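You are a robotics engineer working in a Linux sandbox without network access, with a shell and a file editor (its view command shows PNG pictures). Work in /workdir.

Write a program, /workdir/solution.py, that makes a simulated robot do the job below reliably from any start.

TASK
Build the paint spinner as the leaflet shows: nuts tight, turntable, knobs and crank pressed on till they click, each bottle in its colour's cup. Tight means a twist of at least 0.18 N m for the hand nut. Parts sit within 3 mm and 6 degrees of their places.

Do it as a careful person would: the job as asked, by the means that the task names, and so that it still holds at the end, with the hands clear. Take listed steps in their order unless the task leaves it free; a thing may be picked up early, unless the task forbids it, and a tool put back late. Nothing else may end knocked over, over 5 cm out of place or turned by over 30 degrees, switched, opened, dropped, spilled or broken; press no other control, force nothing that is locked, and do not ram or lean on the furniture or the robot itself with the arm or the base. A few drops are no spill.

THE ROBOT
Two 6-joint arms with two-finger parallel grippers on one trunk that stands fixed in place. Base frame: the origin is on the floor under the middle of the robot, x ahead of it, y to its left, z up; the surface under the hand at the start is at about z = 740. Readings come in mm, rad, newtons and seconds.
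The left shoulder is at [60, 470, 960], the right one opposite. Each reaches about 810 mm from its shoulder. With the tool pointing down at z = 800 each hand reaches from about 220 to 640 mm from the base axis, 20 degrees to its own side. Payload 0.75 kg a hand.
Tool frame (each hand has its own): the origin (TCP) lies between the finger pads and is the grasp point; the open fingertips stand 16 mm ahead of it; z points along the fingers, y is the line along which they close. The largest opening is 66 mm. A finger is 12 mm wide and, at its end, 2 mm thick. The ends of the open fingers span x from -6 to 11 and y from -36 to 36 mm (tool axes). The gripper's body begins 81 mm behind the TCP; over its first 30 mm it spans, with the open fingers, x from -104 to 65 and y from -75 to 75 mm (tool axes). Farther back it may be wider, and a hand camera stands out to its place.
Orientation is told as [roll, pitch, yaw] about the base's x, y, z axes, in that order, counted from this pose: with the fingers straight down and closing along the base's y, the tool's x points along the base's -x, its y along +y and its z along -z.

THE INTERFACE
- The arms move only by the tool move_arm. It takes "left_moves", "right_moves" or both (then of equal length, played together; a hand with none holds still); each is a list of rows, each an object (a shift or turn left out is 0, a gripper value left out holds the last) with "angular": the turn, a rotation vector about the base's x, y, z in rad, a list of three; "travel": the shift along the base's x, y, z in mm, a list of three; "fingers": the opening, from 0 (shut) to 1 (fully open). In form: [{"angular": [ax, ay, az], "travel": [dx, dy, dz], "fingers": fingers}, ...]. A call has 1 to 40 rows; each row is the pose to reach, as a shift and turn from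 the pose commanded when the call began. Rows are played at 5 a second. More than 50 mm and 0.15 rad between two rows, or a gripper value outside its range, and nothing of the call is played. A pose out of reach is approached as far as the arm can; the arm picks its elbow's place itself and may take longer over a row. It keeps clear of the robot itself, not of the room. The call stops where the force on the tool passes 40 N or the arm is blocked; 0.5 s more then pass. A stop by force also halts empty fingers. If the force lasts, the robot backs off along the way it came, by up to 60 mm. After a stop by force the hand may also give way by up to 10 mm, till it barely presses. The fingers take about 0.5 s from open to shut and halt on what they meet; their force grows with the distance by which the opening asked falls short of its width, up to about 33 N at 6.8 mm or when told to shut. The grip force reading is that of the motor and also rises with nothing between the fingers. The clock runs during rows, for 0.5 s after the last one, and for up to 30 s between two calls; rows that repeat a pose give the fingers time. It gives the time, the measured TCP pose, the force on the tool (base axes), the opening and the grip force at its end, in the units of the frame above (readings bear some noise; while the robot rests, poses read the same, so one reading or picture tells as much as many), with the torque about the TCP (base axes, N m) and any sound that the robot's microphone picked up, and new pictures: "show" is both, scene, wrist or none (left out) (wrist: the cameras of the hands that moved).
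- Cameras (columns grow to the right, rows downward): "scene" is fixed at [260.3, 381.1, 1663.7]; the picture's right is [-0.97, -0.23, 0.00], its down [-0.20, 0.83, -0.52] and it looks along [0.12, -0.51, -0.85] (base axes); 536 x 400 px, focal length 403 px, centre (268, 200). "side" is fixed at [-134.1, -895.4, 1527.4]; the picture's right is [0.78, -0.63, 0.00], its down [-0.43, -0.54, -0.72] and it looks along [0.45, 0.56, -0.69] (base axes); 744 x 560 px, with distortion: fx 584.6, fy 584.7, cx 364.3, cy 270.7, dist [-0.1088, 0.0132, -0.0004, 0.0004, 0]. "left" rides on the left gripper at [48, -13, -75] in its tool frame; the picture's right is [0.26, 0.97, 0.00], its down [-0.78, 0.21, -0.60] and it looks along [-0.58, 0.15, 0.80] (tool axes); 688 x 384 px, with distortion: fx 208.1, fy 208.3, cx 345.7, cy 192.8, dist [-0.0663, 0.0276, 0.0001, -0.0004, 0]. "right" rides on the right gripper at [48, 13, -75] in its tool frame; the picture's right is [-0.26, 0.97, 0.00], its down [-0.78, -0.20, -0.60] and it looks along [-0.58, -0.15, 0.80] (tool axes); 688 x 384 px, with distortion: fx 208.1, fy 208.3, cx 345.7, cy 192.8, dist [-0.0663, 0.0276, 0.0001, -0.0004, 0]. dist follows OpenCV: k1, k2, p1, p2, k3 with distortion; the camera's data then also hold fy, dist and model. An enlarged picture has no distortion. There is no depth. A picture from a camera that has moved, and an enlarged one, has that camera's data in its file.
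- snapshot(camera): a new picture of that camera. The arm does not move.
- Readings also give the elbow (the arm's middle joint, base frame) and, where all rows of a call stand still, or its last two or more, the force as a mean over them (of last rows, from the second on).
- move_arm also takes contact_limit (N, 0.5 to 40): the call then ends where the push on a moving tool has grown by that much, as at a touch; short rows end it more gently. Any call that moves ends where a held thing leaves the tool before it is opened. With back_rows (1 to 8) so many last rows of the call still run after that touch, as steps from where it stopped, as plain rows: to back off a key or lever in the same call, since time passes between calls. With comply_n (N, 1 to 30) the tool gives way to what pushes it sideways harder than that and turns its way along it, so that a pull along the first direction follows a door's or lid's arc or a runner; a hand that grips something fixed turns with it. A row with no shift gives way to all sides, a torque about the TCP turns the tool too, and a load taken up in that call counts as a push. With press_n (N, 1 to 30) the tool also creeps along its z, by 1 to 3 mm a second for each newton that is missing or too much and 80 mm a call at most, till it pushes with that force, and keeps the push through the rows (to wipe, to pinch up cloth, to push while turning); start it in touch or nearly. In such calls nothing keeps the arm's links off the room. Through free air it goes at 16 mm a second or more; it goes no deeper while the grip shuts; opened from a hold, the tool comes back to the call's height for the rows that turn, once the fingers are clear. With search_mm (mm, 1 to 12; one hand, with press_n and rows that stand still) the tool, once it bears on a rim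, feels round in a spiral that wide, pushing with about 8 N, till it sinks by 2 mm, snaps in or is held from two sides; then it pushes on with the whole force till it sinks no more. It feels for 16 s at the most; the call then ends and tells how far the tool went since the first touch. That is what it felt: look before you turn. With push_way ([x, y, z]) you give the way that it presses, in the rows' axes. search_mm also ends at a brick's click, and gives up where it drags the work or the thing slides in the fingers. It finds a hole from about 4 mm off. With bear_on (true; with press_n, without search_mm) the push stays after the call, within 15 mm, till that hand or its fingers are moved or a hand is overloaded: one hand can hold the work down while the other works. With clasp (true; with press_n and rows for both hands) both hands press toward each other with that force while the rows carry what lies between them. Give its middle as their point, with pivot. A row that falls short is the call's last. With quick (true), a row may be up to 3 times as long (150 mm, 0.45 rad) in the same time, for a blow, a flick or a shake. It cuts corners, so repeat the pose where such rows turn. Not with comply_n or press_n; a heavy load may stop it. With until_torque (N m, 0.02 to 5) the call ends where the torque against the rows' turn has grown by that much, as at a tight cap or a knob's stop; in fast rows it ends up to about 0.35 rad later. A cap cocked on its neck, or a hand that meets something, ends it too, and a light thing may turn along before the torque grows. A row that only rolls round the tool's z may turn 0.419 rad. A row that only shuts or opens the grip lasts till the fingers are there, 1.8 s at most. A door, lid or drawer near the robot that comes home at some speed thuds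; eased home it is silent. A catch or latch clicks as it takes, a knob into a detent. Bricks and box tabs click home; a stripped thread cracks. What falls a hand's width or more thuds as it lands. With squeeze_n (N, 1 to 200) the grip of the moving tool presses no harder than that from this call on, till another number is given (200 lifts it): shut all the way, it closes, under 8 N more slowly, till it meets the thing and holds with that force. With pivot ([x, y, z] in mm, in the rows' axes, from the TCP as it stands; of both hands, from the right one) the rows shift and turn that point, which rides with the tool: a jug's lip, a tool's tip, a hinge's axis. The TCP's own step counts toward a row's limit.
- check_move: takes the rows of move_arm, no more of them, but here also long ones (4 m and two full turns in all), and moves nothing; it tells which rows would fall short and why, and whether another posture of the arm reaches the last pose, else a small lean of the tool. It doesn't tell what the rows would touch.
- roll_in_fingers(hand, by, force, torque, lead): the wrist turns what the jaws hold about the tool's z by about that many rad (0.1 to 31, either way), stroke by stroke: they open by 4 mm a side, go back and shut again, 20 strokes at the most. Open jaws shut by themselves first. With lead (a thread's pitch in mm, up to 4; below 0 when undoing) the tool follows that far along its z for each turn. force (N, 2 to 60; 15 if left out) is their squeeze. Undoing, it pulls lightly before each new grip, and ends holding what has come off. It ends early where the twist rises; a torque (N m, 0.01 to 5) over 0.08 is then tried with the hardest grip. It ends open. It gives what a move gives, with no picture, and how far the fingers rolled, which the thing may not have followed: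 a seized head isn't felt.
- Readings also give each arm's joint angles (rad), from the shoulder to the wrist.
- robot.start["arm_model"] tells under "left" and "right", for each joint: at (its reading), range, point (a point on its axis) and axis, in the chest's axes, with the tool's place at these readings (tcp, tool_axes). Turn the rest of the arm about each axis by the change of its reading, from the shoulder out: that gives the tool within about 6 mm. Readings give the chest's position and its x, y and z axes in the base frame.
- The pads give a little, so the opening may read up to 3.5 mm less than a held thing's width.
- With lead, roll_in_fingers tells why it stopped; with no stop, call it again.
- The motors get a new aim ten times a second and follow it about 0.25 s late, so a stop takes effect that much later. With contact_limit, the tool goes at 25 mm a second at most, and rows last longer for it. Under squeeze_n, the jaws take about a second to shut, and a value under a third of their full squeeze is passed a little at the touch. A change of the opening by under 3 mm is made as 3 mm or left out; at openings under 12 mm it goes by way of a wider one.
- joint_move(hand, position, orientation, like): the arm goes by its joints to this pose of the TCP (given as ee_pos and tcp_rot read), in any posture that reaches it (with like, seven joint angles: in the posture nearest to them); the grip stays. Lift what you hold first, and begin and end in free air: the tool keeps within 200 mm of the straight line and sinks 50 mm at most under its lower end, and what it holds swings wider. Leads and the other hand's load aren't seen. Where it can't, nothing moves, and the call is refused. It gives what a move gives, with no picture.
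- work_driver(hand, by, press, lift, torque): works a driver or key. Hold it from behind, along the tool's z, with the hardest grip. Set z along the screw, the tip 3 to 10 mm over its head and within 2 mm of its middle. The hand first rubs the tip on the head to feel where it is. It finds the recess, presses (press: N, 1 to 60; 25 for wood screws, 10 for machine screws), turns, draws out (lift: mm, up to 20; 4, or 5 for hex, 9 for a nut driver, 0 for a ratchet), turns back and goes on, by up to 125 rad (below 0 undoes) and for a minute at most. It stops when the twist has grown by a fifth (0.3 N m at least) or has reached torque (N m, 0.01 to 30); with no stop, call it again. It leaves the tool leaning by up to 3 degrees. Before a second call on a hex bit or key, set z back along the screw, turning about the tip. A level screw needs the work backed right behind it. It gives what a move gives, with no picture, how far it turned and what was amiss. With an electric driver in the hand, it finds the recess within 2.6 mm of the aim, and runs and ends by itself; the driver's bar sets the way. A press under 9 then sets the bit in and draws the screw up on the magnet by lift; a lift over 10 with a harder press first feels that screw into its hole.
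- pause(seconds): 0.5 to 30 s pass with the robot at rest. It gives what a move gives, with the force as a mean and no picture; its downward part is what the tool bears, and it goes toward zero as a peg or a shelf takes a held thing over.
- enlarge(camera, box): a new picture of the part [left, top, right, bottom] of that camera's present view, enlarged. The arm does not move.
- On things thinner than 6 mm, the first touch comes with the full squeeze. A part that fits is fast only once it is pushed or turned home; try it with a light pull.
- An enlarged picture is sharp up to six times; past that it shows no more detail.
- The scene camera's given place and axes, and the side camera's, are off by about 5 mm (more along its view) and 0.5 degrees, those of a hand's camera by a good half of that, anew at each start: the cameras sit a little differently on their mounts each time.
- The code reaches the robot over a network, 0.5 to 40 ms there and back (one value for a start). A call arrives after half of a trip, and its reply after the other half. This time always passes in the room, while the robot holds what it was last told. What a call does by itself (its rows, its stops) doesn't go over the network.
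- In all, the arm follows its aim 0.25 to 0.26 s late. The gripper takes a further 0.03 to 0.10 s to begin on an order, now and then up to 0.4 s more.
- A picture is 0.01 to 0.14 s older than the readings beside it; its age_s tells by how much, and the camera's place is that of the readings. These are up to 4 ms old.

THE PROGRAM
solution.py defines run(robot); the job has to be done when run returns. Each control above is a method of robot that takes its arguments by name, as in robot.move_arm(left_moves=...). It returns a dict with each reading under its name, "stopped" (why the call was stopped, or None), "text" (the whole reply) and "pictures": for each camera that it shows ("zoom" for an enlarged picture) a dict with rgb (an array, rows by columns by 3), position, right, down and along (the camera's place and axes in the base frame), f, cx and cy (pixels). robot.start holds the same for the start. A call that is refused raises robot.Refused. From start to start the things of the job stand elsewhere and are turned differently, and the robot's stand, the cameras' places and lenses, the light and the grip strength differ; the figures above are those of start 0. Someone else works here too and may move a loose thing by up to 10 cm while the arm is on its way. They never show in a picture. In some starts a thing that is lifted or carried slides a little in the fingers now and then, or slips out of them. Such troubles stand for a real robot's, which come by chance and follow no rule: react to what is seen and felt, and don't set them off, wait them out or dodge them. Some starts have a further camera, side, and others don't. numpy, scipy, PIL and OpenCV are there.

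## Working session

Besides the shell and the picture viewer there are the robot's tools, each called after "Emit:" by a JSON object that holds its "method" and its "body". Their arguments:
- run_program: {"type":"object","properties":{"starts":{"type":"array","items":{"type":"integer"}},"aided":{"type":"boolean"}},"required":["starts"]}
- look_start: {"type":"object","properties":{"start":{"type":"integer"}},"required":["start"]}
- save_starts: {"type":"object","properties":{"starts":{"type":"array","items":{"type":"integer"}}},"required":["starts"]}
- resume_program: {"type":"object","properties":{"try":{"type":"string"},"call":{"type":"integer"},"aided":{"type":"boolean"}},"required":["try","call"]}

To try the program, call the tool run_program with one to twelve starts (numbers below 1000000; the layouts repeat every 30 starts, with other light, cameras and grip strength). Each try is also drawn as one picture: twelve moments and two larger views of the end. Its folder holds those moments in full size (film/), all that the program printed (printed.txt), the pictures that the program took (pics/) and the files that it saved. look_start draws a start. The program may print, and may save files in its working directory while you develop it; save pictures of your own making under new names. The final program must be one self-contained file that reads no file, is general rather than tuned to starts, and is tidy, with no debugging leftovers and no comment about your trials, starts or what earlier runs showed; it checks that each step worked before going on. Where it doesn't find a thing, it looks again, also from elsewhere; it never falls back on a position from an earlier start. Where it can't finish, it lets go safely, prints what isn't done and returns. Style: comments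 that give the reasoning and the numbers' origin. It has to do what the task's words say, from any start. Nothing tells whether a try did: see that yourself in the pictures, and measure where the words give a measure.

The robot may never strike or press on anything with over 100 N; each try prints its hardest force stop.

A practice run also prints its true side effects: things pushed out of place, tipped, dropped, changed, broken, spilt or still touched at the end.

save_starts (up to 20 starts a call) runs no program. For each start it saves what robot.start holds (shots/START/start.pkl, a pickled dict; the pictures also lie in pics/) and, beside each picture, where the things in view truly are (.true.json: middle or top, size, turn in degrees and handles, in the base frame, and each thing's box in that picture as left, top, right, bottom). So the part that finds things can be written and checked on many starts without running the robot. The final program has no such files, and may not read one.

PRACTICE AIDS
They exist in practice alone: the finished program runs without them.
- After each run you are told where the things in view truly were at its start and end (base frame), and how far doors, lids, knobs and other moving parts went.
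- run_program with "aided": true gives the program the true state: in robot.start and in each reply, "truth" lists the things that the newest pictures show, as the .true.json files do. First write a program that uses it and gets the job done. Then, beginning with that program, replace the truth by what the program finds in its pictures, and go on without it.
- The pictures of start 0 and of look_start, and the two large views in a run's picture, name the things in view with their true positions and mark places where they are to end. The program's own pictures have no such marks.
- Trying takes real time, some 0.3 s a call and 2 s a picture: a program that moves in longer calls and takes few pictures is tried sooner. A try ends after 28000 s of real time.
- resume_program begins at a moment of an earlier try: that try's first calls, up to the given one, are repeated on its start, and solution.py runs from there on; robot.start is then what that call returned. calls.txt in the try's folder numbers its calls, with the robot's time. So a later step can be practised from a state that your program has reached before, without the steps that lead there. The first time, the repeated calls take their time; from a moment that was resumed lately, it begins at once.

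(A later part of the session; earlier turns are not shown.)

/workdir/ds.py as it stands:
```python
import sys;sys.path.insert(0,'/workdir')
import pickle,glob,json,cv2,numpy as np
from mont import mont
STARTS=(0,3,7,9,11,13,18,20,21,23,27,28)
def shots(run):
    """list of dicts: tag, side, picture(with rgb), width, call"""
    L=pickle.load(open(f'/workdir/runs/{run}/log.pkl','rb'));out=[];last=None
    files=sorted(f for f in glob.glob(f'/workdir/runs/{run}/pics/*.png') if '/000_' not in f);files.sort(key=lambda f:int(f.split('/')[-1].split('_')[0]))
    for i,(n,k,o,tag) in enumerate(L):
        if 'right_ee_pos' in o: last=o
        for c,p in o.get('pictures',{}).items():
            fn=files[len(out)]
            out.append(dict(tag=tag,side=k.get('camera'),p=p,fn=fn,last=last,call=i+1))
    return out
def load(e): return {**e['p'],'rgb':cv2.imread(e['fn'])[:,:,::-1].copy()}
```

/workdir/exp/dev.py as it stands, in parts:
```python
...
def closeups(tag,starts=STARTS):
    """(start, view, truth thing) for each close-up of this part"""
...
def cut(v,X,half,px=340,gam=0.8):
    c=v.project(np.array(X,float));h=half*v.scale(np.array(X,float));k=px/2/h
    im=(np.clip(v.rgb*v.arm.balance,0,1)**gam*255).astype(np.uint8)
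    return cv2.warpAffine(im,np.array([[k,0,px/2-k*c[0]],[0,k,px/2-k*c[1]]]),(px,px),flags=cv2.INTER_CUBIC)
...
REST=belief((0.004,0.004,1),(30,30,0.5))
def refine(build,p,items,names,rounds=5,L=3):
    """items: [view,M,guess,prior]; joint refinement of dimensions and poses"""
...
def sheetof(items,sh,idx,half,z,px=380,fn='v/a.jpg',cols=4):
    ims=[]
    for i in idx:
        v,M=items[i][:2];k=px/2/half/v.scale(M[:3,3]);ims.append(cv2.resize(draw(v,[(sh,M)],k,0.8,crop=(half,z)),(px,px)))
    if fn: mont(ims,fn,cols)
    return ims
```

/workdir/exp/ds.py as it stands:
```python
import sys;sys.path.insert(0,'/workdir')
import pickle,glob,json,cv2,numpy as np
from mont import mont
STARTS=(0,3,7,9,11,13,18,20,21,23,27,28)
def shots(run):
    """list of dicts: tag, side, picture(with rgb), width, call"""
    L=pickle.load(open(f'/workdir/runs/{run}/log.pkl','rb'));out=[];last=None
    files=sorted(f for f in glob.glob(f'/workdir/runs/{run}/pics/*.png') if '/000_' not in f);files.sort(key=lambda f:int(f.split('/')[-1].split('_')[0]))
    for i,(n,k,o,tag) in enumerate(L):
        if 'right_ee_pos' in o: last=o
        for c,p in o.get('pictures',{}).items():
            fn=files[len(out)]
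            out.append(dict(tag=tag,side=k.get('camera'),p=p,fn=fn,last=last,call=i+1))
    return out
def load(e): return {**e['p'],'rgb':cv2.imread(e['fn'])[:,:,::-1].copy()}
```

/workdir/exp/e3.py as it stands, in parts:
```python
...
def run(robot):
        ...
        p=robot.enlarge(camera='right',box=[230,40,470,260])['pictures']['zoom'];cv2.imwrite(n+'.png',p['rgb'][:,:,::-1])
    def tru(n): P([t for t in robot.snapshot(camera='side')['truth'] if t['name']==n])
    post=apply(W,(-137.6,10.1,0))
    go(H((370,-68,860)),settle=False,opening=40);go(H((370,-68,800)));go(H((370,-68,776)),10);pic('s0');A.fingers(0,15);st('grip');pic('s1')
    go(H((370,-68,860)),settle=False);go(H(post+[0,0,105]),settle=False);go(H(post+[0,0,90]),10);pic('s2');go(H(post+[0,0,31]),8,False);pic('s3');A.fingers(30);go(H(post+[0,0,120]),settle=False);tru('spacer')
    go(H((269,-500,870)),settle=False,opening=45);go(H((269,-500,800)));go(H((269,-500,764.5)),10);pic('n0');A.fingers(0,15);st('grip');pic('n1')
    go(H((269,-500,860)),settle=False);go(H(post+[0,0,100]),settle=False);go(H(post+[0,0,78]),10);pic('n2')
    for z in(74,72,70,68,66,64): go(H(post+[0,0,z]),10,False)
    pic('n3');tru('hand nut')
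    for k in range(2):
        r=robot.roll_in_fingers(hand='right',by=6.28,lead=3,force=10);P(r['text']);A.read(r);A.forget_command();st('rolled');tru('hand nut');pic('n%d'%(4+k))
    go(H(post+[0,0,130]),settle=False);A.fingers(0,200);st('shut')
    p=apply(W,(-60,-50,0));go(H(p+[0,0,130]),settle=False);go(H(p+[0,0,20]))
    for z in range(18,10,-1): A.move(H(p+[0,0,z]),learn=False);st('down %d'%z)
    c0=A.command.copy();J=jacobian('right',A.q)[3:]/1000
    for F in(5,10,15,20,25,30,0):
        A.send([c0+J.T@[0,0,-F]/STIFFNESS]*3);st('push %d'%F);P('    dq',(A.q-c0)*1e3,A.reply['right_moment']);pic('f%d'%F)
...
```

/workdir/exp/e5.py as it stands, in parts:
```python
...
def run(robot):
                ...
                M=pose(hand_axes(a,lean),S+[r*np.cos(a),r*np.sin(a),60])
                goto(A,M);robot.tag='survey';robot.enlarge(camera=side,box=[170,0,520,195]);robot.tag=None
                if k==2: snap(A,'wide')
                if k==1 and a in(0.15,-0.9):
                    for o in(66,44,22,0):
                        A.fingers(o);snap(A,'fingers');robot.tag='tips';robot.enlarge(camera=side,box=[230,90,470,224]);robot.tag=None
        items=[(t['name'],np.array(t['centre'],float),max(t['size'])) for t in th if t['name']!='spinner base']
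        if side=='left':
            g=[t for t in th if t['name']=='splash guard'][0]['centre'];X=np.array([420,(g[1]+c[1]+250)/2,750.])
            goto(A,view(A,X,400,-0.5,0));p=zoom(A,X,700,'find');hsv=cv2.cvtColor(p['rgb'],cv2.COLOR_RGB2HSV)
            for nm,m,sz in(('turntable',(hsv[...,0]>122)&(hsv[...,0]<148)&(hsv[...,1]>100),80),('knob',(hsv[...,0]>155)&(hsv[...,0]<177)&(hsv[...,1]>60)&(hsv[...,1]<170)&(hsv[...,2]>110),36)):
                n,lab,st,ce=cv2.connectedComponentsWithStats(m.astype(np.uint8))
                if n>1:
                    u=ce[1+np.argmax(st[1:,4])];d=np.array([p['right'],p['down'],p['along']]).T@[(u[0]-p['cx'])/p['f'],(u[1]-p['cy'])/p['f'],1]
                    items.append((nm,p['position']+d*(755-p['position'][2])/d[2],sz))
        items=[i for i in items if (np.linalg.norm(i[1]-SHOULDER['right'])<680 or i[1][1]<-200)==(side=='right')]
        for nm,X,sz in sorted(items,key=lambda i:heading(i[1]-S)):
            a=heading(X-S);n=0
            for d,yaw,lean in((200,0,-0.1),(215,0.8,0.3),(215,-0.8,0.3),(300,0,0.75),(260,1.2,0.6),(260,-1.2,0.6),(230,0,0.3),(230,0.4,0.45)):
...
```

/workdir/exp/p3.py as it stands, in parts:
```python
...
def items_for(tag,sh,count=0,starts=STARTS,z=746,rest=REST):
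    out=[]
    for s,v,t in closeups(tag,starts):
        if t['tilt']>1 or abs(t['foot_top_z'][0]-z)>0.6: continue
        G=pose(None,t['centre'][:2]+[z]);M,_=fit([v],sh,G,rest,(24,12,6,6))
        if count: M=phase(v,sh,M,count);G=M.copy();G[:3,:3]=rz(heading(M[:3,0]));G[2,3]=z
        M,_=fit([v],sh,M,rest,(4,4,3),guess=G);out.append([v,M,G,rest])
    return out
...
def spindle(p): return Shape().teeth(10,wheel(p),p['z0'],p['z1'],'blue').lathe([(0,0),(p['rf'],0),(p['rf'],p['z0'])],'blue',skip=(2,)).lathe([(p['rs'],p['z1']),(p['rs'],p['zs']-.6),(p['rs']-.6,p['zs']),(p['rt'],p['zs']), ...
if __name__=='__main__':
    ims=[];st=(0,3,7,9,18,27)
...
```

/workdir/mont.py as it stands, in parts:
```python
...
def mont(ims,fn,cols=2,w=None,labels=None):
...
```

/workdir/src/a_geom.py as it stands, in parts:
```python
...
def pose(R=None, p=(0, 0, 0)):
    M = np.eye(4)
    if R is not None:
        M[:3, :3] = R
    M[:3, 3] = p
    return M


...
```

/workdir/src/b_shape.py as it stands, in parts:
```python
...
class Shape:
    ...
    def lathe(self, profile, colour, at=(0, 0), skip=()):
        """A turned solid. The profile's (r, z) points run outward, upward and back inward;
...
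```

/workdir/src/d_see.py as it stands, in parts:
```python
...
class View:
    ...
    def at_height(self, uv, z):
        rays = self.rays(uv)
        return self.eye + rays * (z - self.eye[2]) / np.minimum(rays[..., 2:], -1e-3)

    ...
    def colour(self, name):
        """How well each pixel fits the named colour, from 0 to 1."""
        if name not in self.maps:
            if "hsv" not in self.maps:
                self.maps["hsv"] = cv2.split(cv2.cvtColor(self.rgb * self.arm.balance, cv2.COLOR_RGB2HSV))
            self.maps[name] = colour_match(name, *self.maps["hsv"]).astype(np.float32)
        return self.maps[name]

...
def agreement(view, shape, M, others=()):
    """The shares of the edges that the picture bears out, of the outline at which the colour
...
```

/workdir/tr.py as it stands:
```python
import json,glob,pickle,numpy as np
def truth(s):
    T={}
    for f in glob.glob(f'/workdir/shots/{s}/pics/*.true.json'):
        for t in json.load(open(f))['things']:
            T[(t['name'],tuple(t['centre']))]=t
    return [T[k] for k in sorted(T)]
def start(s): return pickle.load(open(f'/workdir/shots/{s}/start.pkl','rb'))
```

View /workdir/v/a.jpg

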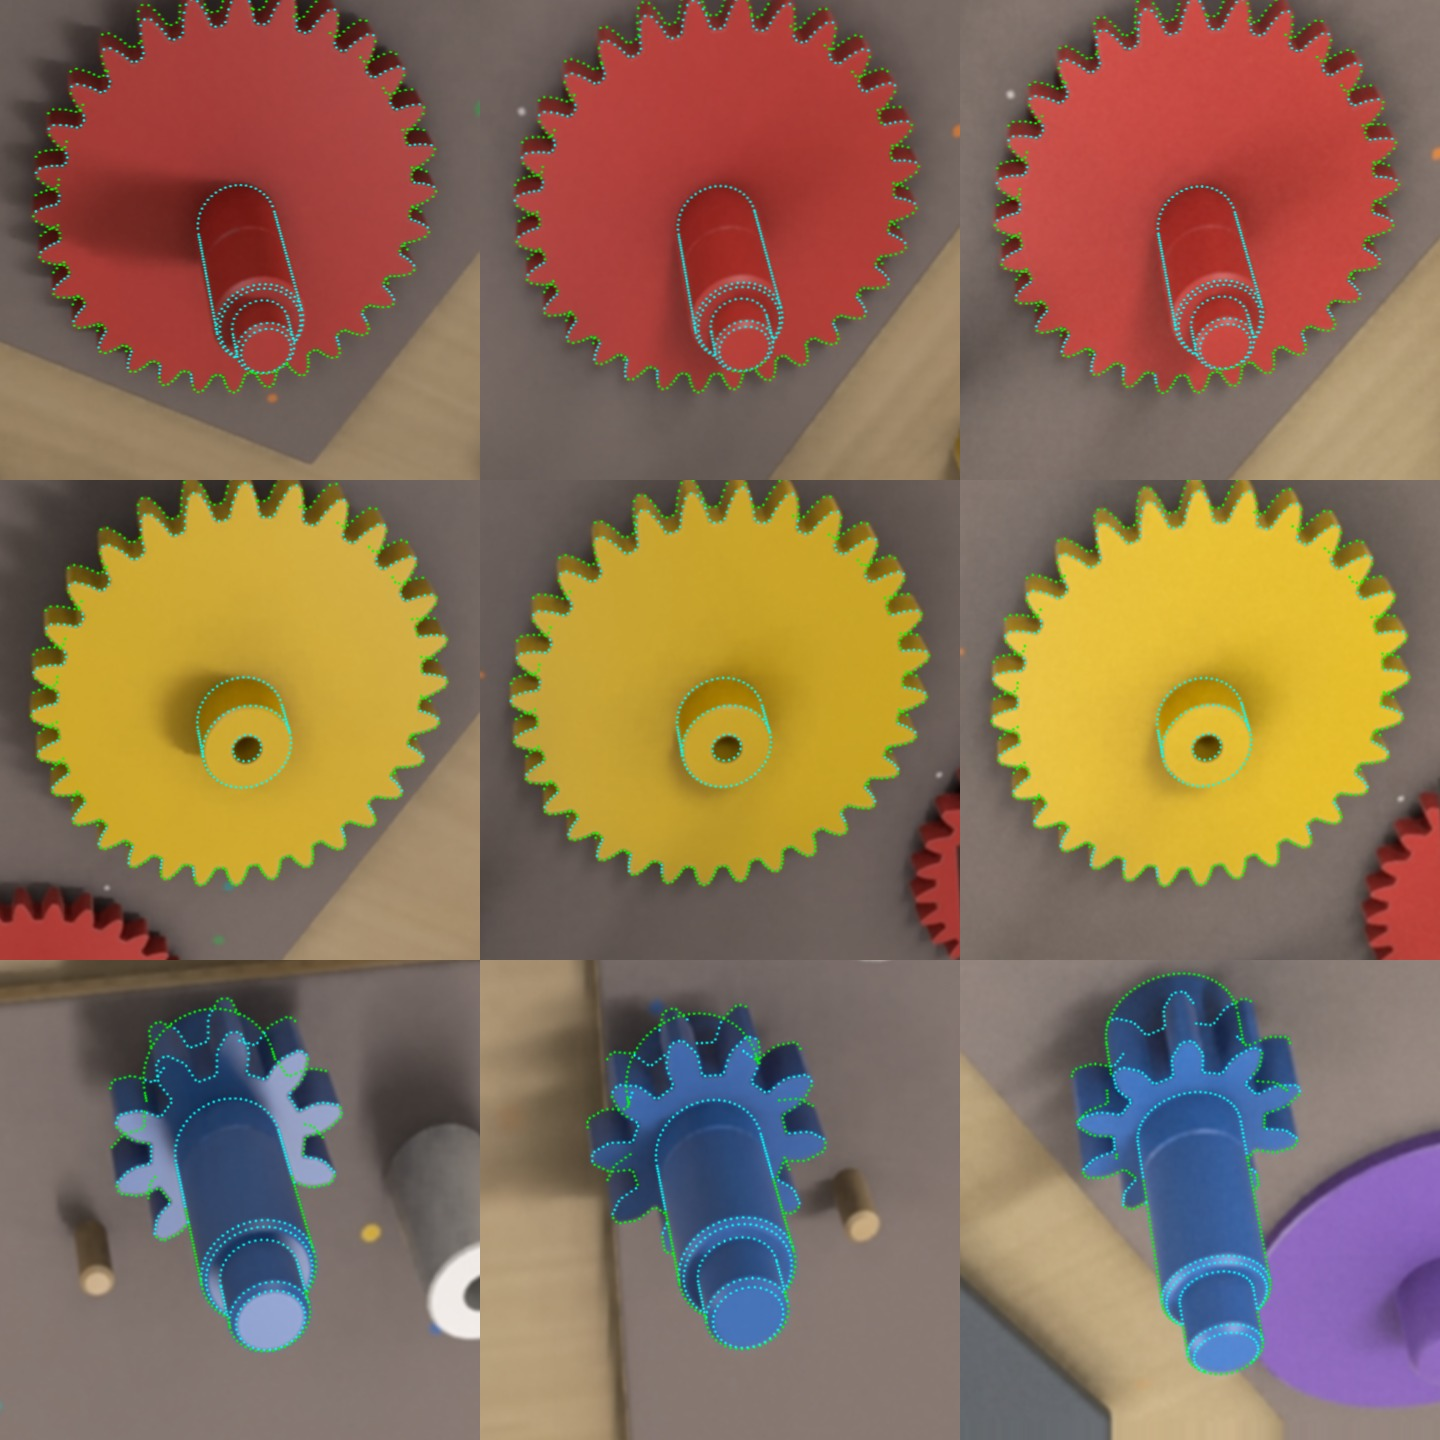

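```bash
cd /workdir && cat > exp/p1.py <<'EOF'
from dev import *
ims=[]
def centre_of(v,name,z):
    m=(v.colour(name)>0.5).astype(np.uint8);n,l,st,ce=cv2.connectedComponentsWithStats(m)
    if n<2: return v.at_height(v.size/2,z)
    return v.at_height(ce[1+np.argmax(st[1:,4])],z)
if __name__=='__main__':
  for tag,half in(('splash guard',95),('paper dish',68),('turntable',50),('knob',27)):
    C=closeups(tag,(0,3,9,11));print(tag,len(C))
    for s,v,t in [C[i] for i in(1,3,7,len(C)-1)]: ims.append(cut(v,t['centre'] if t else centre_of(v,{'turntable':'purple','knob':'pink'}[tag],752),half,370))
  mont(ims,'v/a.jpg',4)
EOF
python3 exp/p1.py
```

```text
splash guard 11
paper dish 12
turntable 4Traceback (most recent call last):
  File "/workdir/exp/p1.py", line 10, in <module>
    for s,v,t in [C[i] for i in(1,3,7,len(C)-1)]: ims.append(cut(v,t['centre'] if t else centre_of(v,{'turntable':'purple','knob':'pink'}[tag],752),half,370))
                  ~^^^
IndexError: list index out of range
```

View /workdir/v/a.jpg

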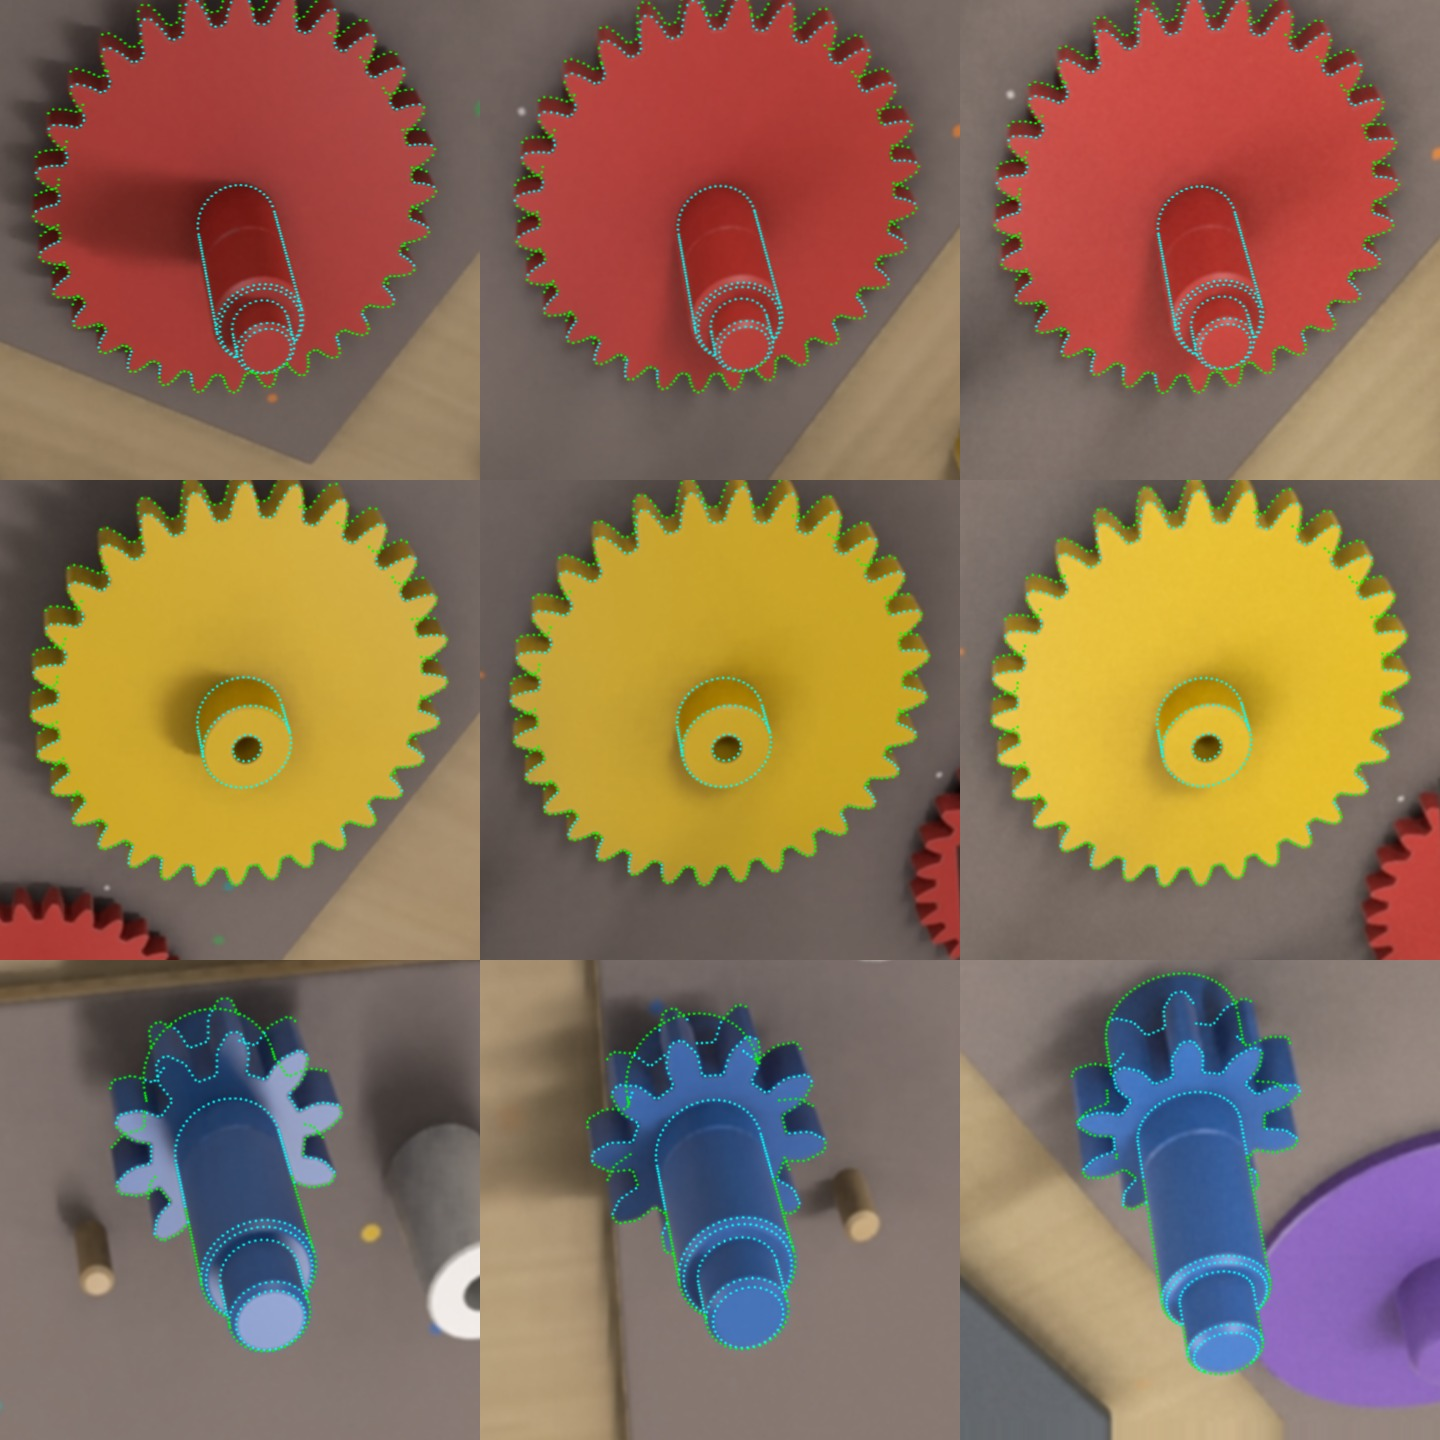

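```bash
cd /workdir && rm -f v/a.jpg && sed -i "s/C=closeups(tag,(0,3,9,11));/C=closeups(tag,(0,3,9,11) if half>60 else STARTS);/" exp/p1.py && python3 exp/p1.py
```

```text
splash guard 11
paper dish 12
turntable 27
knob 15
```

View /workdir/v/a.jpg

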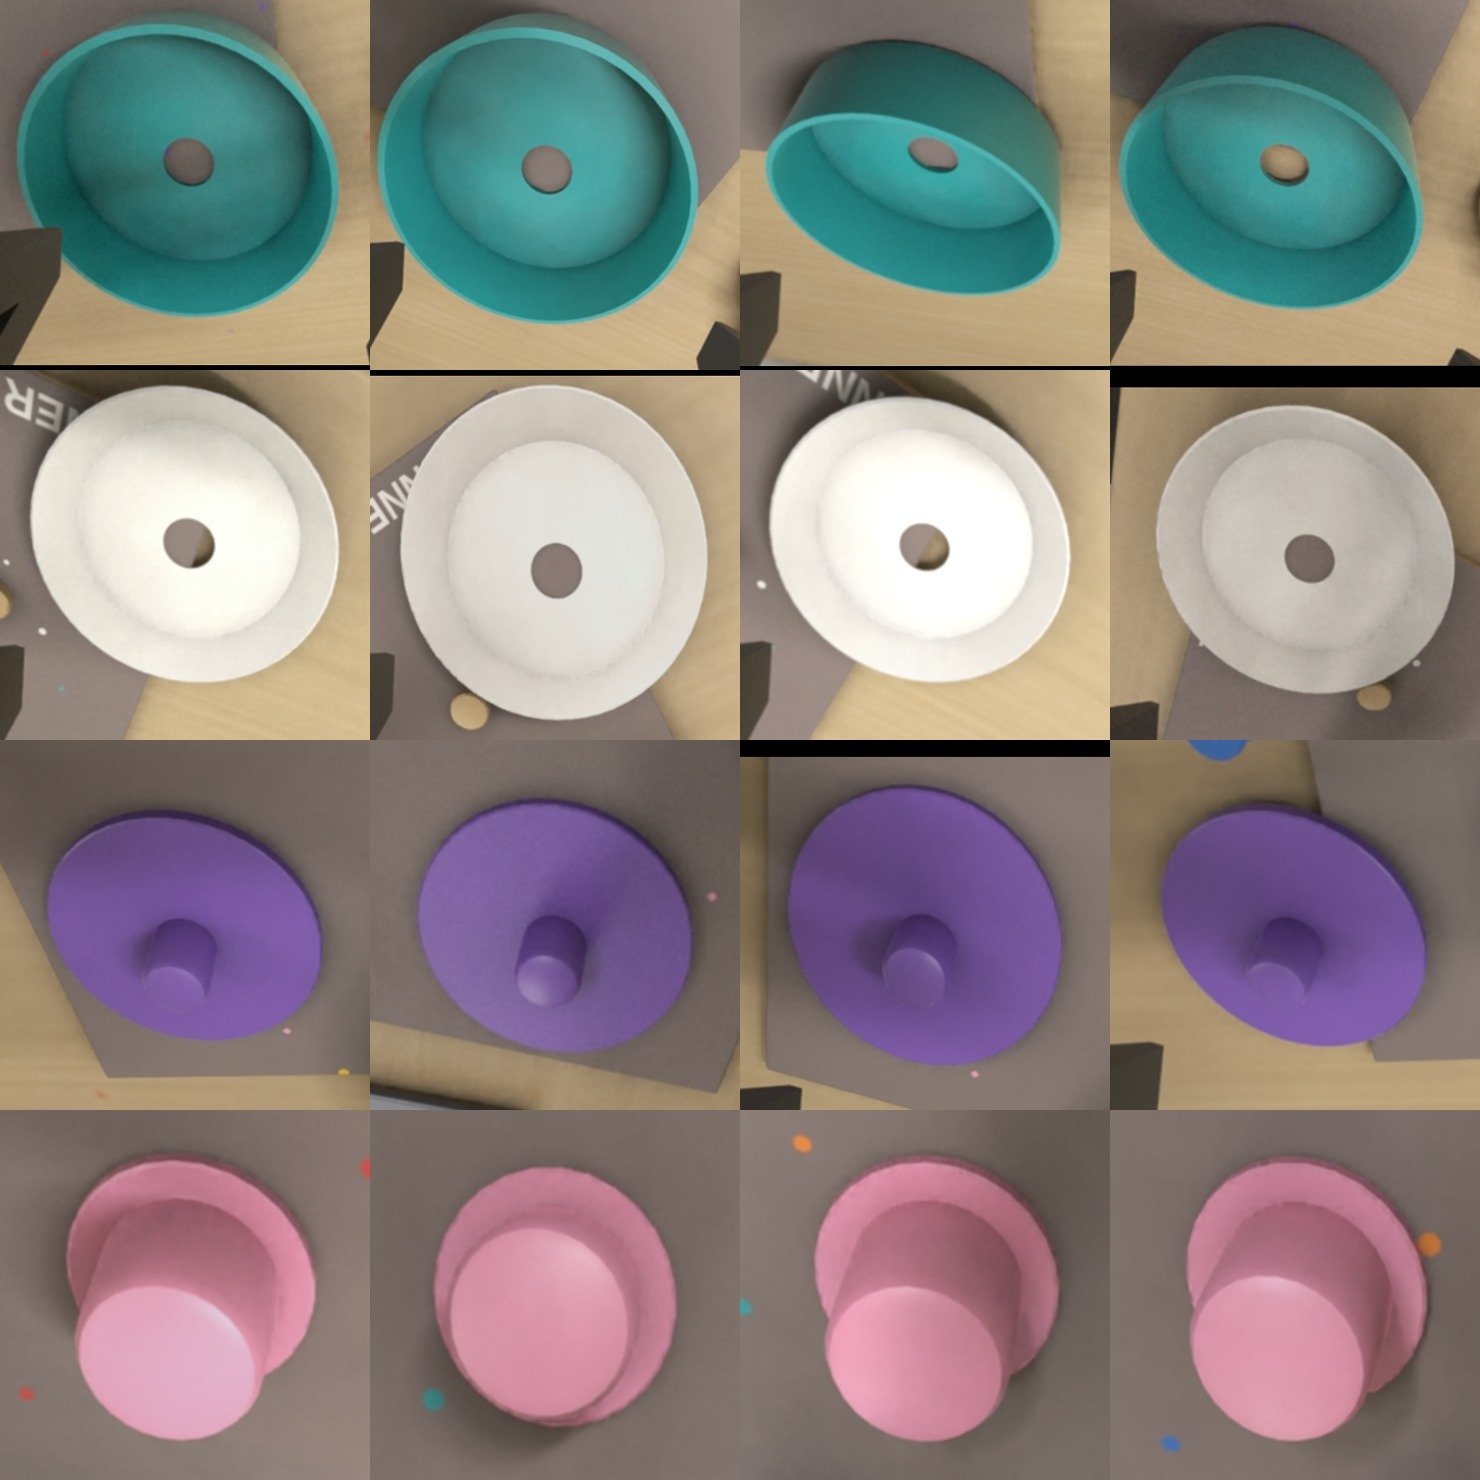

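```bash
cd /workdir && rm -f v/a.jpg && cat > exp/p4.py <<'EOF'
from p3 import *
from p1 import centre_of
def guard(p): return Shape().lathe([(p['rh'],0),(p['r0'],0),(p['r1'],p['h']),(p['r1']-p['w'],p['h']),(p['ri'],p['t']),(p['rh'],p['t']),(p['rh'],0)],'teal')
def dish(p): return Shape().lathe([(p['rh'],0),(p['r0'],0),(p['r1'],p['h']-.5),(p['r1']-.3,p['h']),(p['r0']-.2,.6),(p['rh'],.6),(p['rh'],0)],'white',skip=(0,3,6))
def table(p): return Shape().lathe([(0,0),(p['r'],0),(p['r'],p['t']),(p['rh'],p['t']),(p['rh2'],p['h']),(0,p['h'])],'purple')
def knob(p): return Shape().lathe([(0,0),(p['r'],0),(p['r'],p['t']),(p['rh'],p['t']),(p['rh2'],p['h']),(0,p['h'])],'pink')
def items_col(tag,col,sh):
    out=[]
    for s,v,t in closeups(tag):
        G=pose(None,centre_of(v,col,753)-[0,0,7]);M,_=fit([v],sh,G,REST,(24,24,12,6,6,4,4))
        if agreement(v,sh,M)[1]>0.2: out.append([v,M,G,REST])
    return out
if __name__=='__main__':
  ims=[]
  for tag,b,p,half,z,fix in(('splash guard',guard,dict(rh=13,r0=70,r1=75,h=44,w=3,ri=67,t=2),95,22,'h'),('paper dish',dish,dict(rh=9.5,r0=41,r1=54.5,h=14),65,7,''),
        ('turntable',table,dict(r=40,t=4,rh=9,rh2=8.5,h=23),48,8,''),('knob',knob,dict(r=18,t=3,rh=13,rh2=12.5,h=22),28,10,'')):
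    I=items_for(tag,b(p)) if half>60 else items_col(tag,{'turntable':'purple','knob':'pink'}[tag],b(p));print(tag,len(I))
    N=[k for k in p if k!=fix];p=refine(b,p,I,N,8,4);p=refine(b,p,I,N,4,2)
    ims+=sheetof(I,b(p),(1,2,7),half,z,370,None)
  mont(ims,'v/a.jpg',4)
  st=(0,3,7,9,18,27)
  for tag,b,p,n,fix in(('crank gear',crank,dict(r0=41.7,w0=3.1,r1=45,w1=2.2,r2=47.5,w2=.83,z0=2,z1=9.5,rs=9.2,zs=51,rt=6,zt=60),30,'zt'),
                     ('double gear',double,dict(r0=41.7,w0=3.1,r1=45,w1=2.2,r2=47.5,w2=.83,z0=13.5,z1=21.5,rs=9.9,zs=33,rb=3.2),30,'zs')):
        I=items_for(tag,b(p),n,st);p=refine(b,p,I,[k for k in p if k not in('r1',fix)],5,2)
EOF
time python3 exp/p4.py
```

```text
splash guard 30
rh=13.63,r0=67.56,r1=75.09,w=3.17,ri=65.25,t=2.94  agree [0.94 0.82 0.97]
rh=13.61,r0=67.58,r1=75.07,w=3.16,ri=65.22,t=2.97  agree [0.94 0.82 0.97]
paper dish 27
rh=9.53,r0=40.86,r1=54.25,h=14.08  agree [0.85 0.99 1.  ]
rh=9.53,r0=40.86,r1=54.24,h=14.09  agree [0.85 0.99 1.  ]
turntable 27
r=38.02,t=3.03,rh=8.84,rh2=8.11,h=20.84  agree [0.78 0.92 1.  ]
r=37.99,t=3.00,rh=8.75,rh2=8.00,h=20.56  agree [0.82 0.94 1.  ]
knob 15
r=18.25,t=0.04,rh=12.94,rh2=12.18,h=20.83  agree [0.84 0.83 0.99]
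r=18.23,t=0.01,rh=12.92,rh2=12.16,h=20.80  agree [0.83 0.82 0.99]
r0=41.38,w0=3.12,w1=2.02,r2=47.05,w2=0.80,z0=2.83,z1=10.14,rs=9.31,zs=51.41,rt=5.97  agree [0.74 0.6  0.99]
r0=41.31,w0=3.11,w1=2.01,r2=47.10,w2=0.81,z0=14.00,z1=21.51,rs=9.82,rb=3.15  agree [0.87 0.71 1.  ]
real	0m16.937s
user	0m16.919s
sys	0m0.333s
```

View /workdir/v/a.jpg

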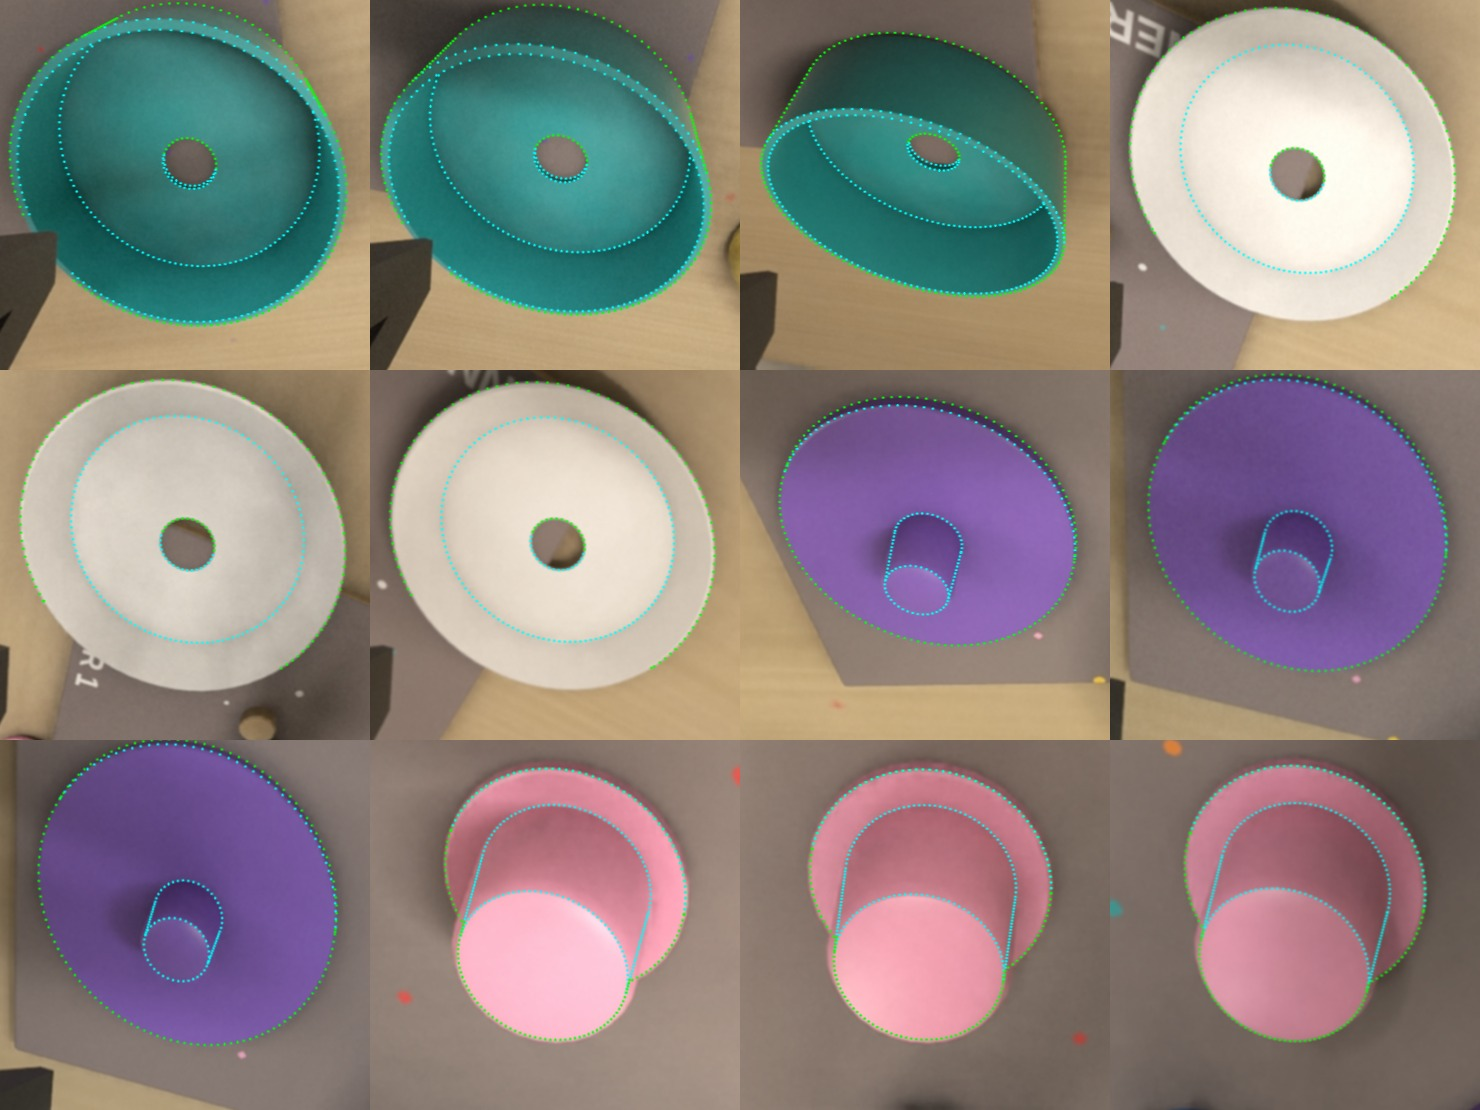

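```bash
cd /workdir && rm -f v/a.jpg && cat > exp/p5.py <<'EOF'
from dev import *
ims=[]
for tag,half,idx in(('crank',34,(1,4,11,20,25)),('crank grip',24,(1,4,11,20,25)),('hand nut',22,(1,4,11,20,25)),('spacer',28,(1,4,11,20,25)),('squeeze bottle',50,(1,4,11,20,25))):
    C=closeups(tag);print(tag,len(C),[C[i][0] for i in idx])
    for s,v,t in [C[i] for i in idx]: ims.append(cut(v,t['centre'],half,300,0.55 if tag in('crank grip','hand nut') else .8))
mont(ims,'v/a.jpg',5)
C=closeups('gear bridge');print([c[0] for c in C])
mont([(np.clip(C[i][1].rgb*C[i][1].arm.balance,0,1)**.8*255).astype(np.uint8) for i in(0,1,6,7)],'v/b.jpg',2)
EOF
python3 exp/p5.py
```

```text
crank 34 [0, 3, 11, 20, 23]
crank grip 36 [0, 3, 9, 18, 21]
hand nut 68 [0, 0, 7, 9, 11]
spacer 69 [0, 0, 3, 9, 11]
squeeze bottle 83 [0, 0, 3, 7, 9]
[0, 0, 0, 3, 3, 3, 7, 7, 7, 9, 9, 9, 11, 11, 11, 13, 13, 13, 18, 18, 18, 20, 20, 20, 21, 21, 21, 23, 23, 23, 27, 27, 27, 28, 28, 28]
```

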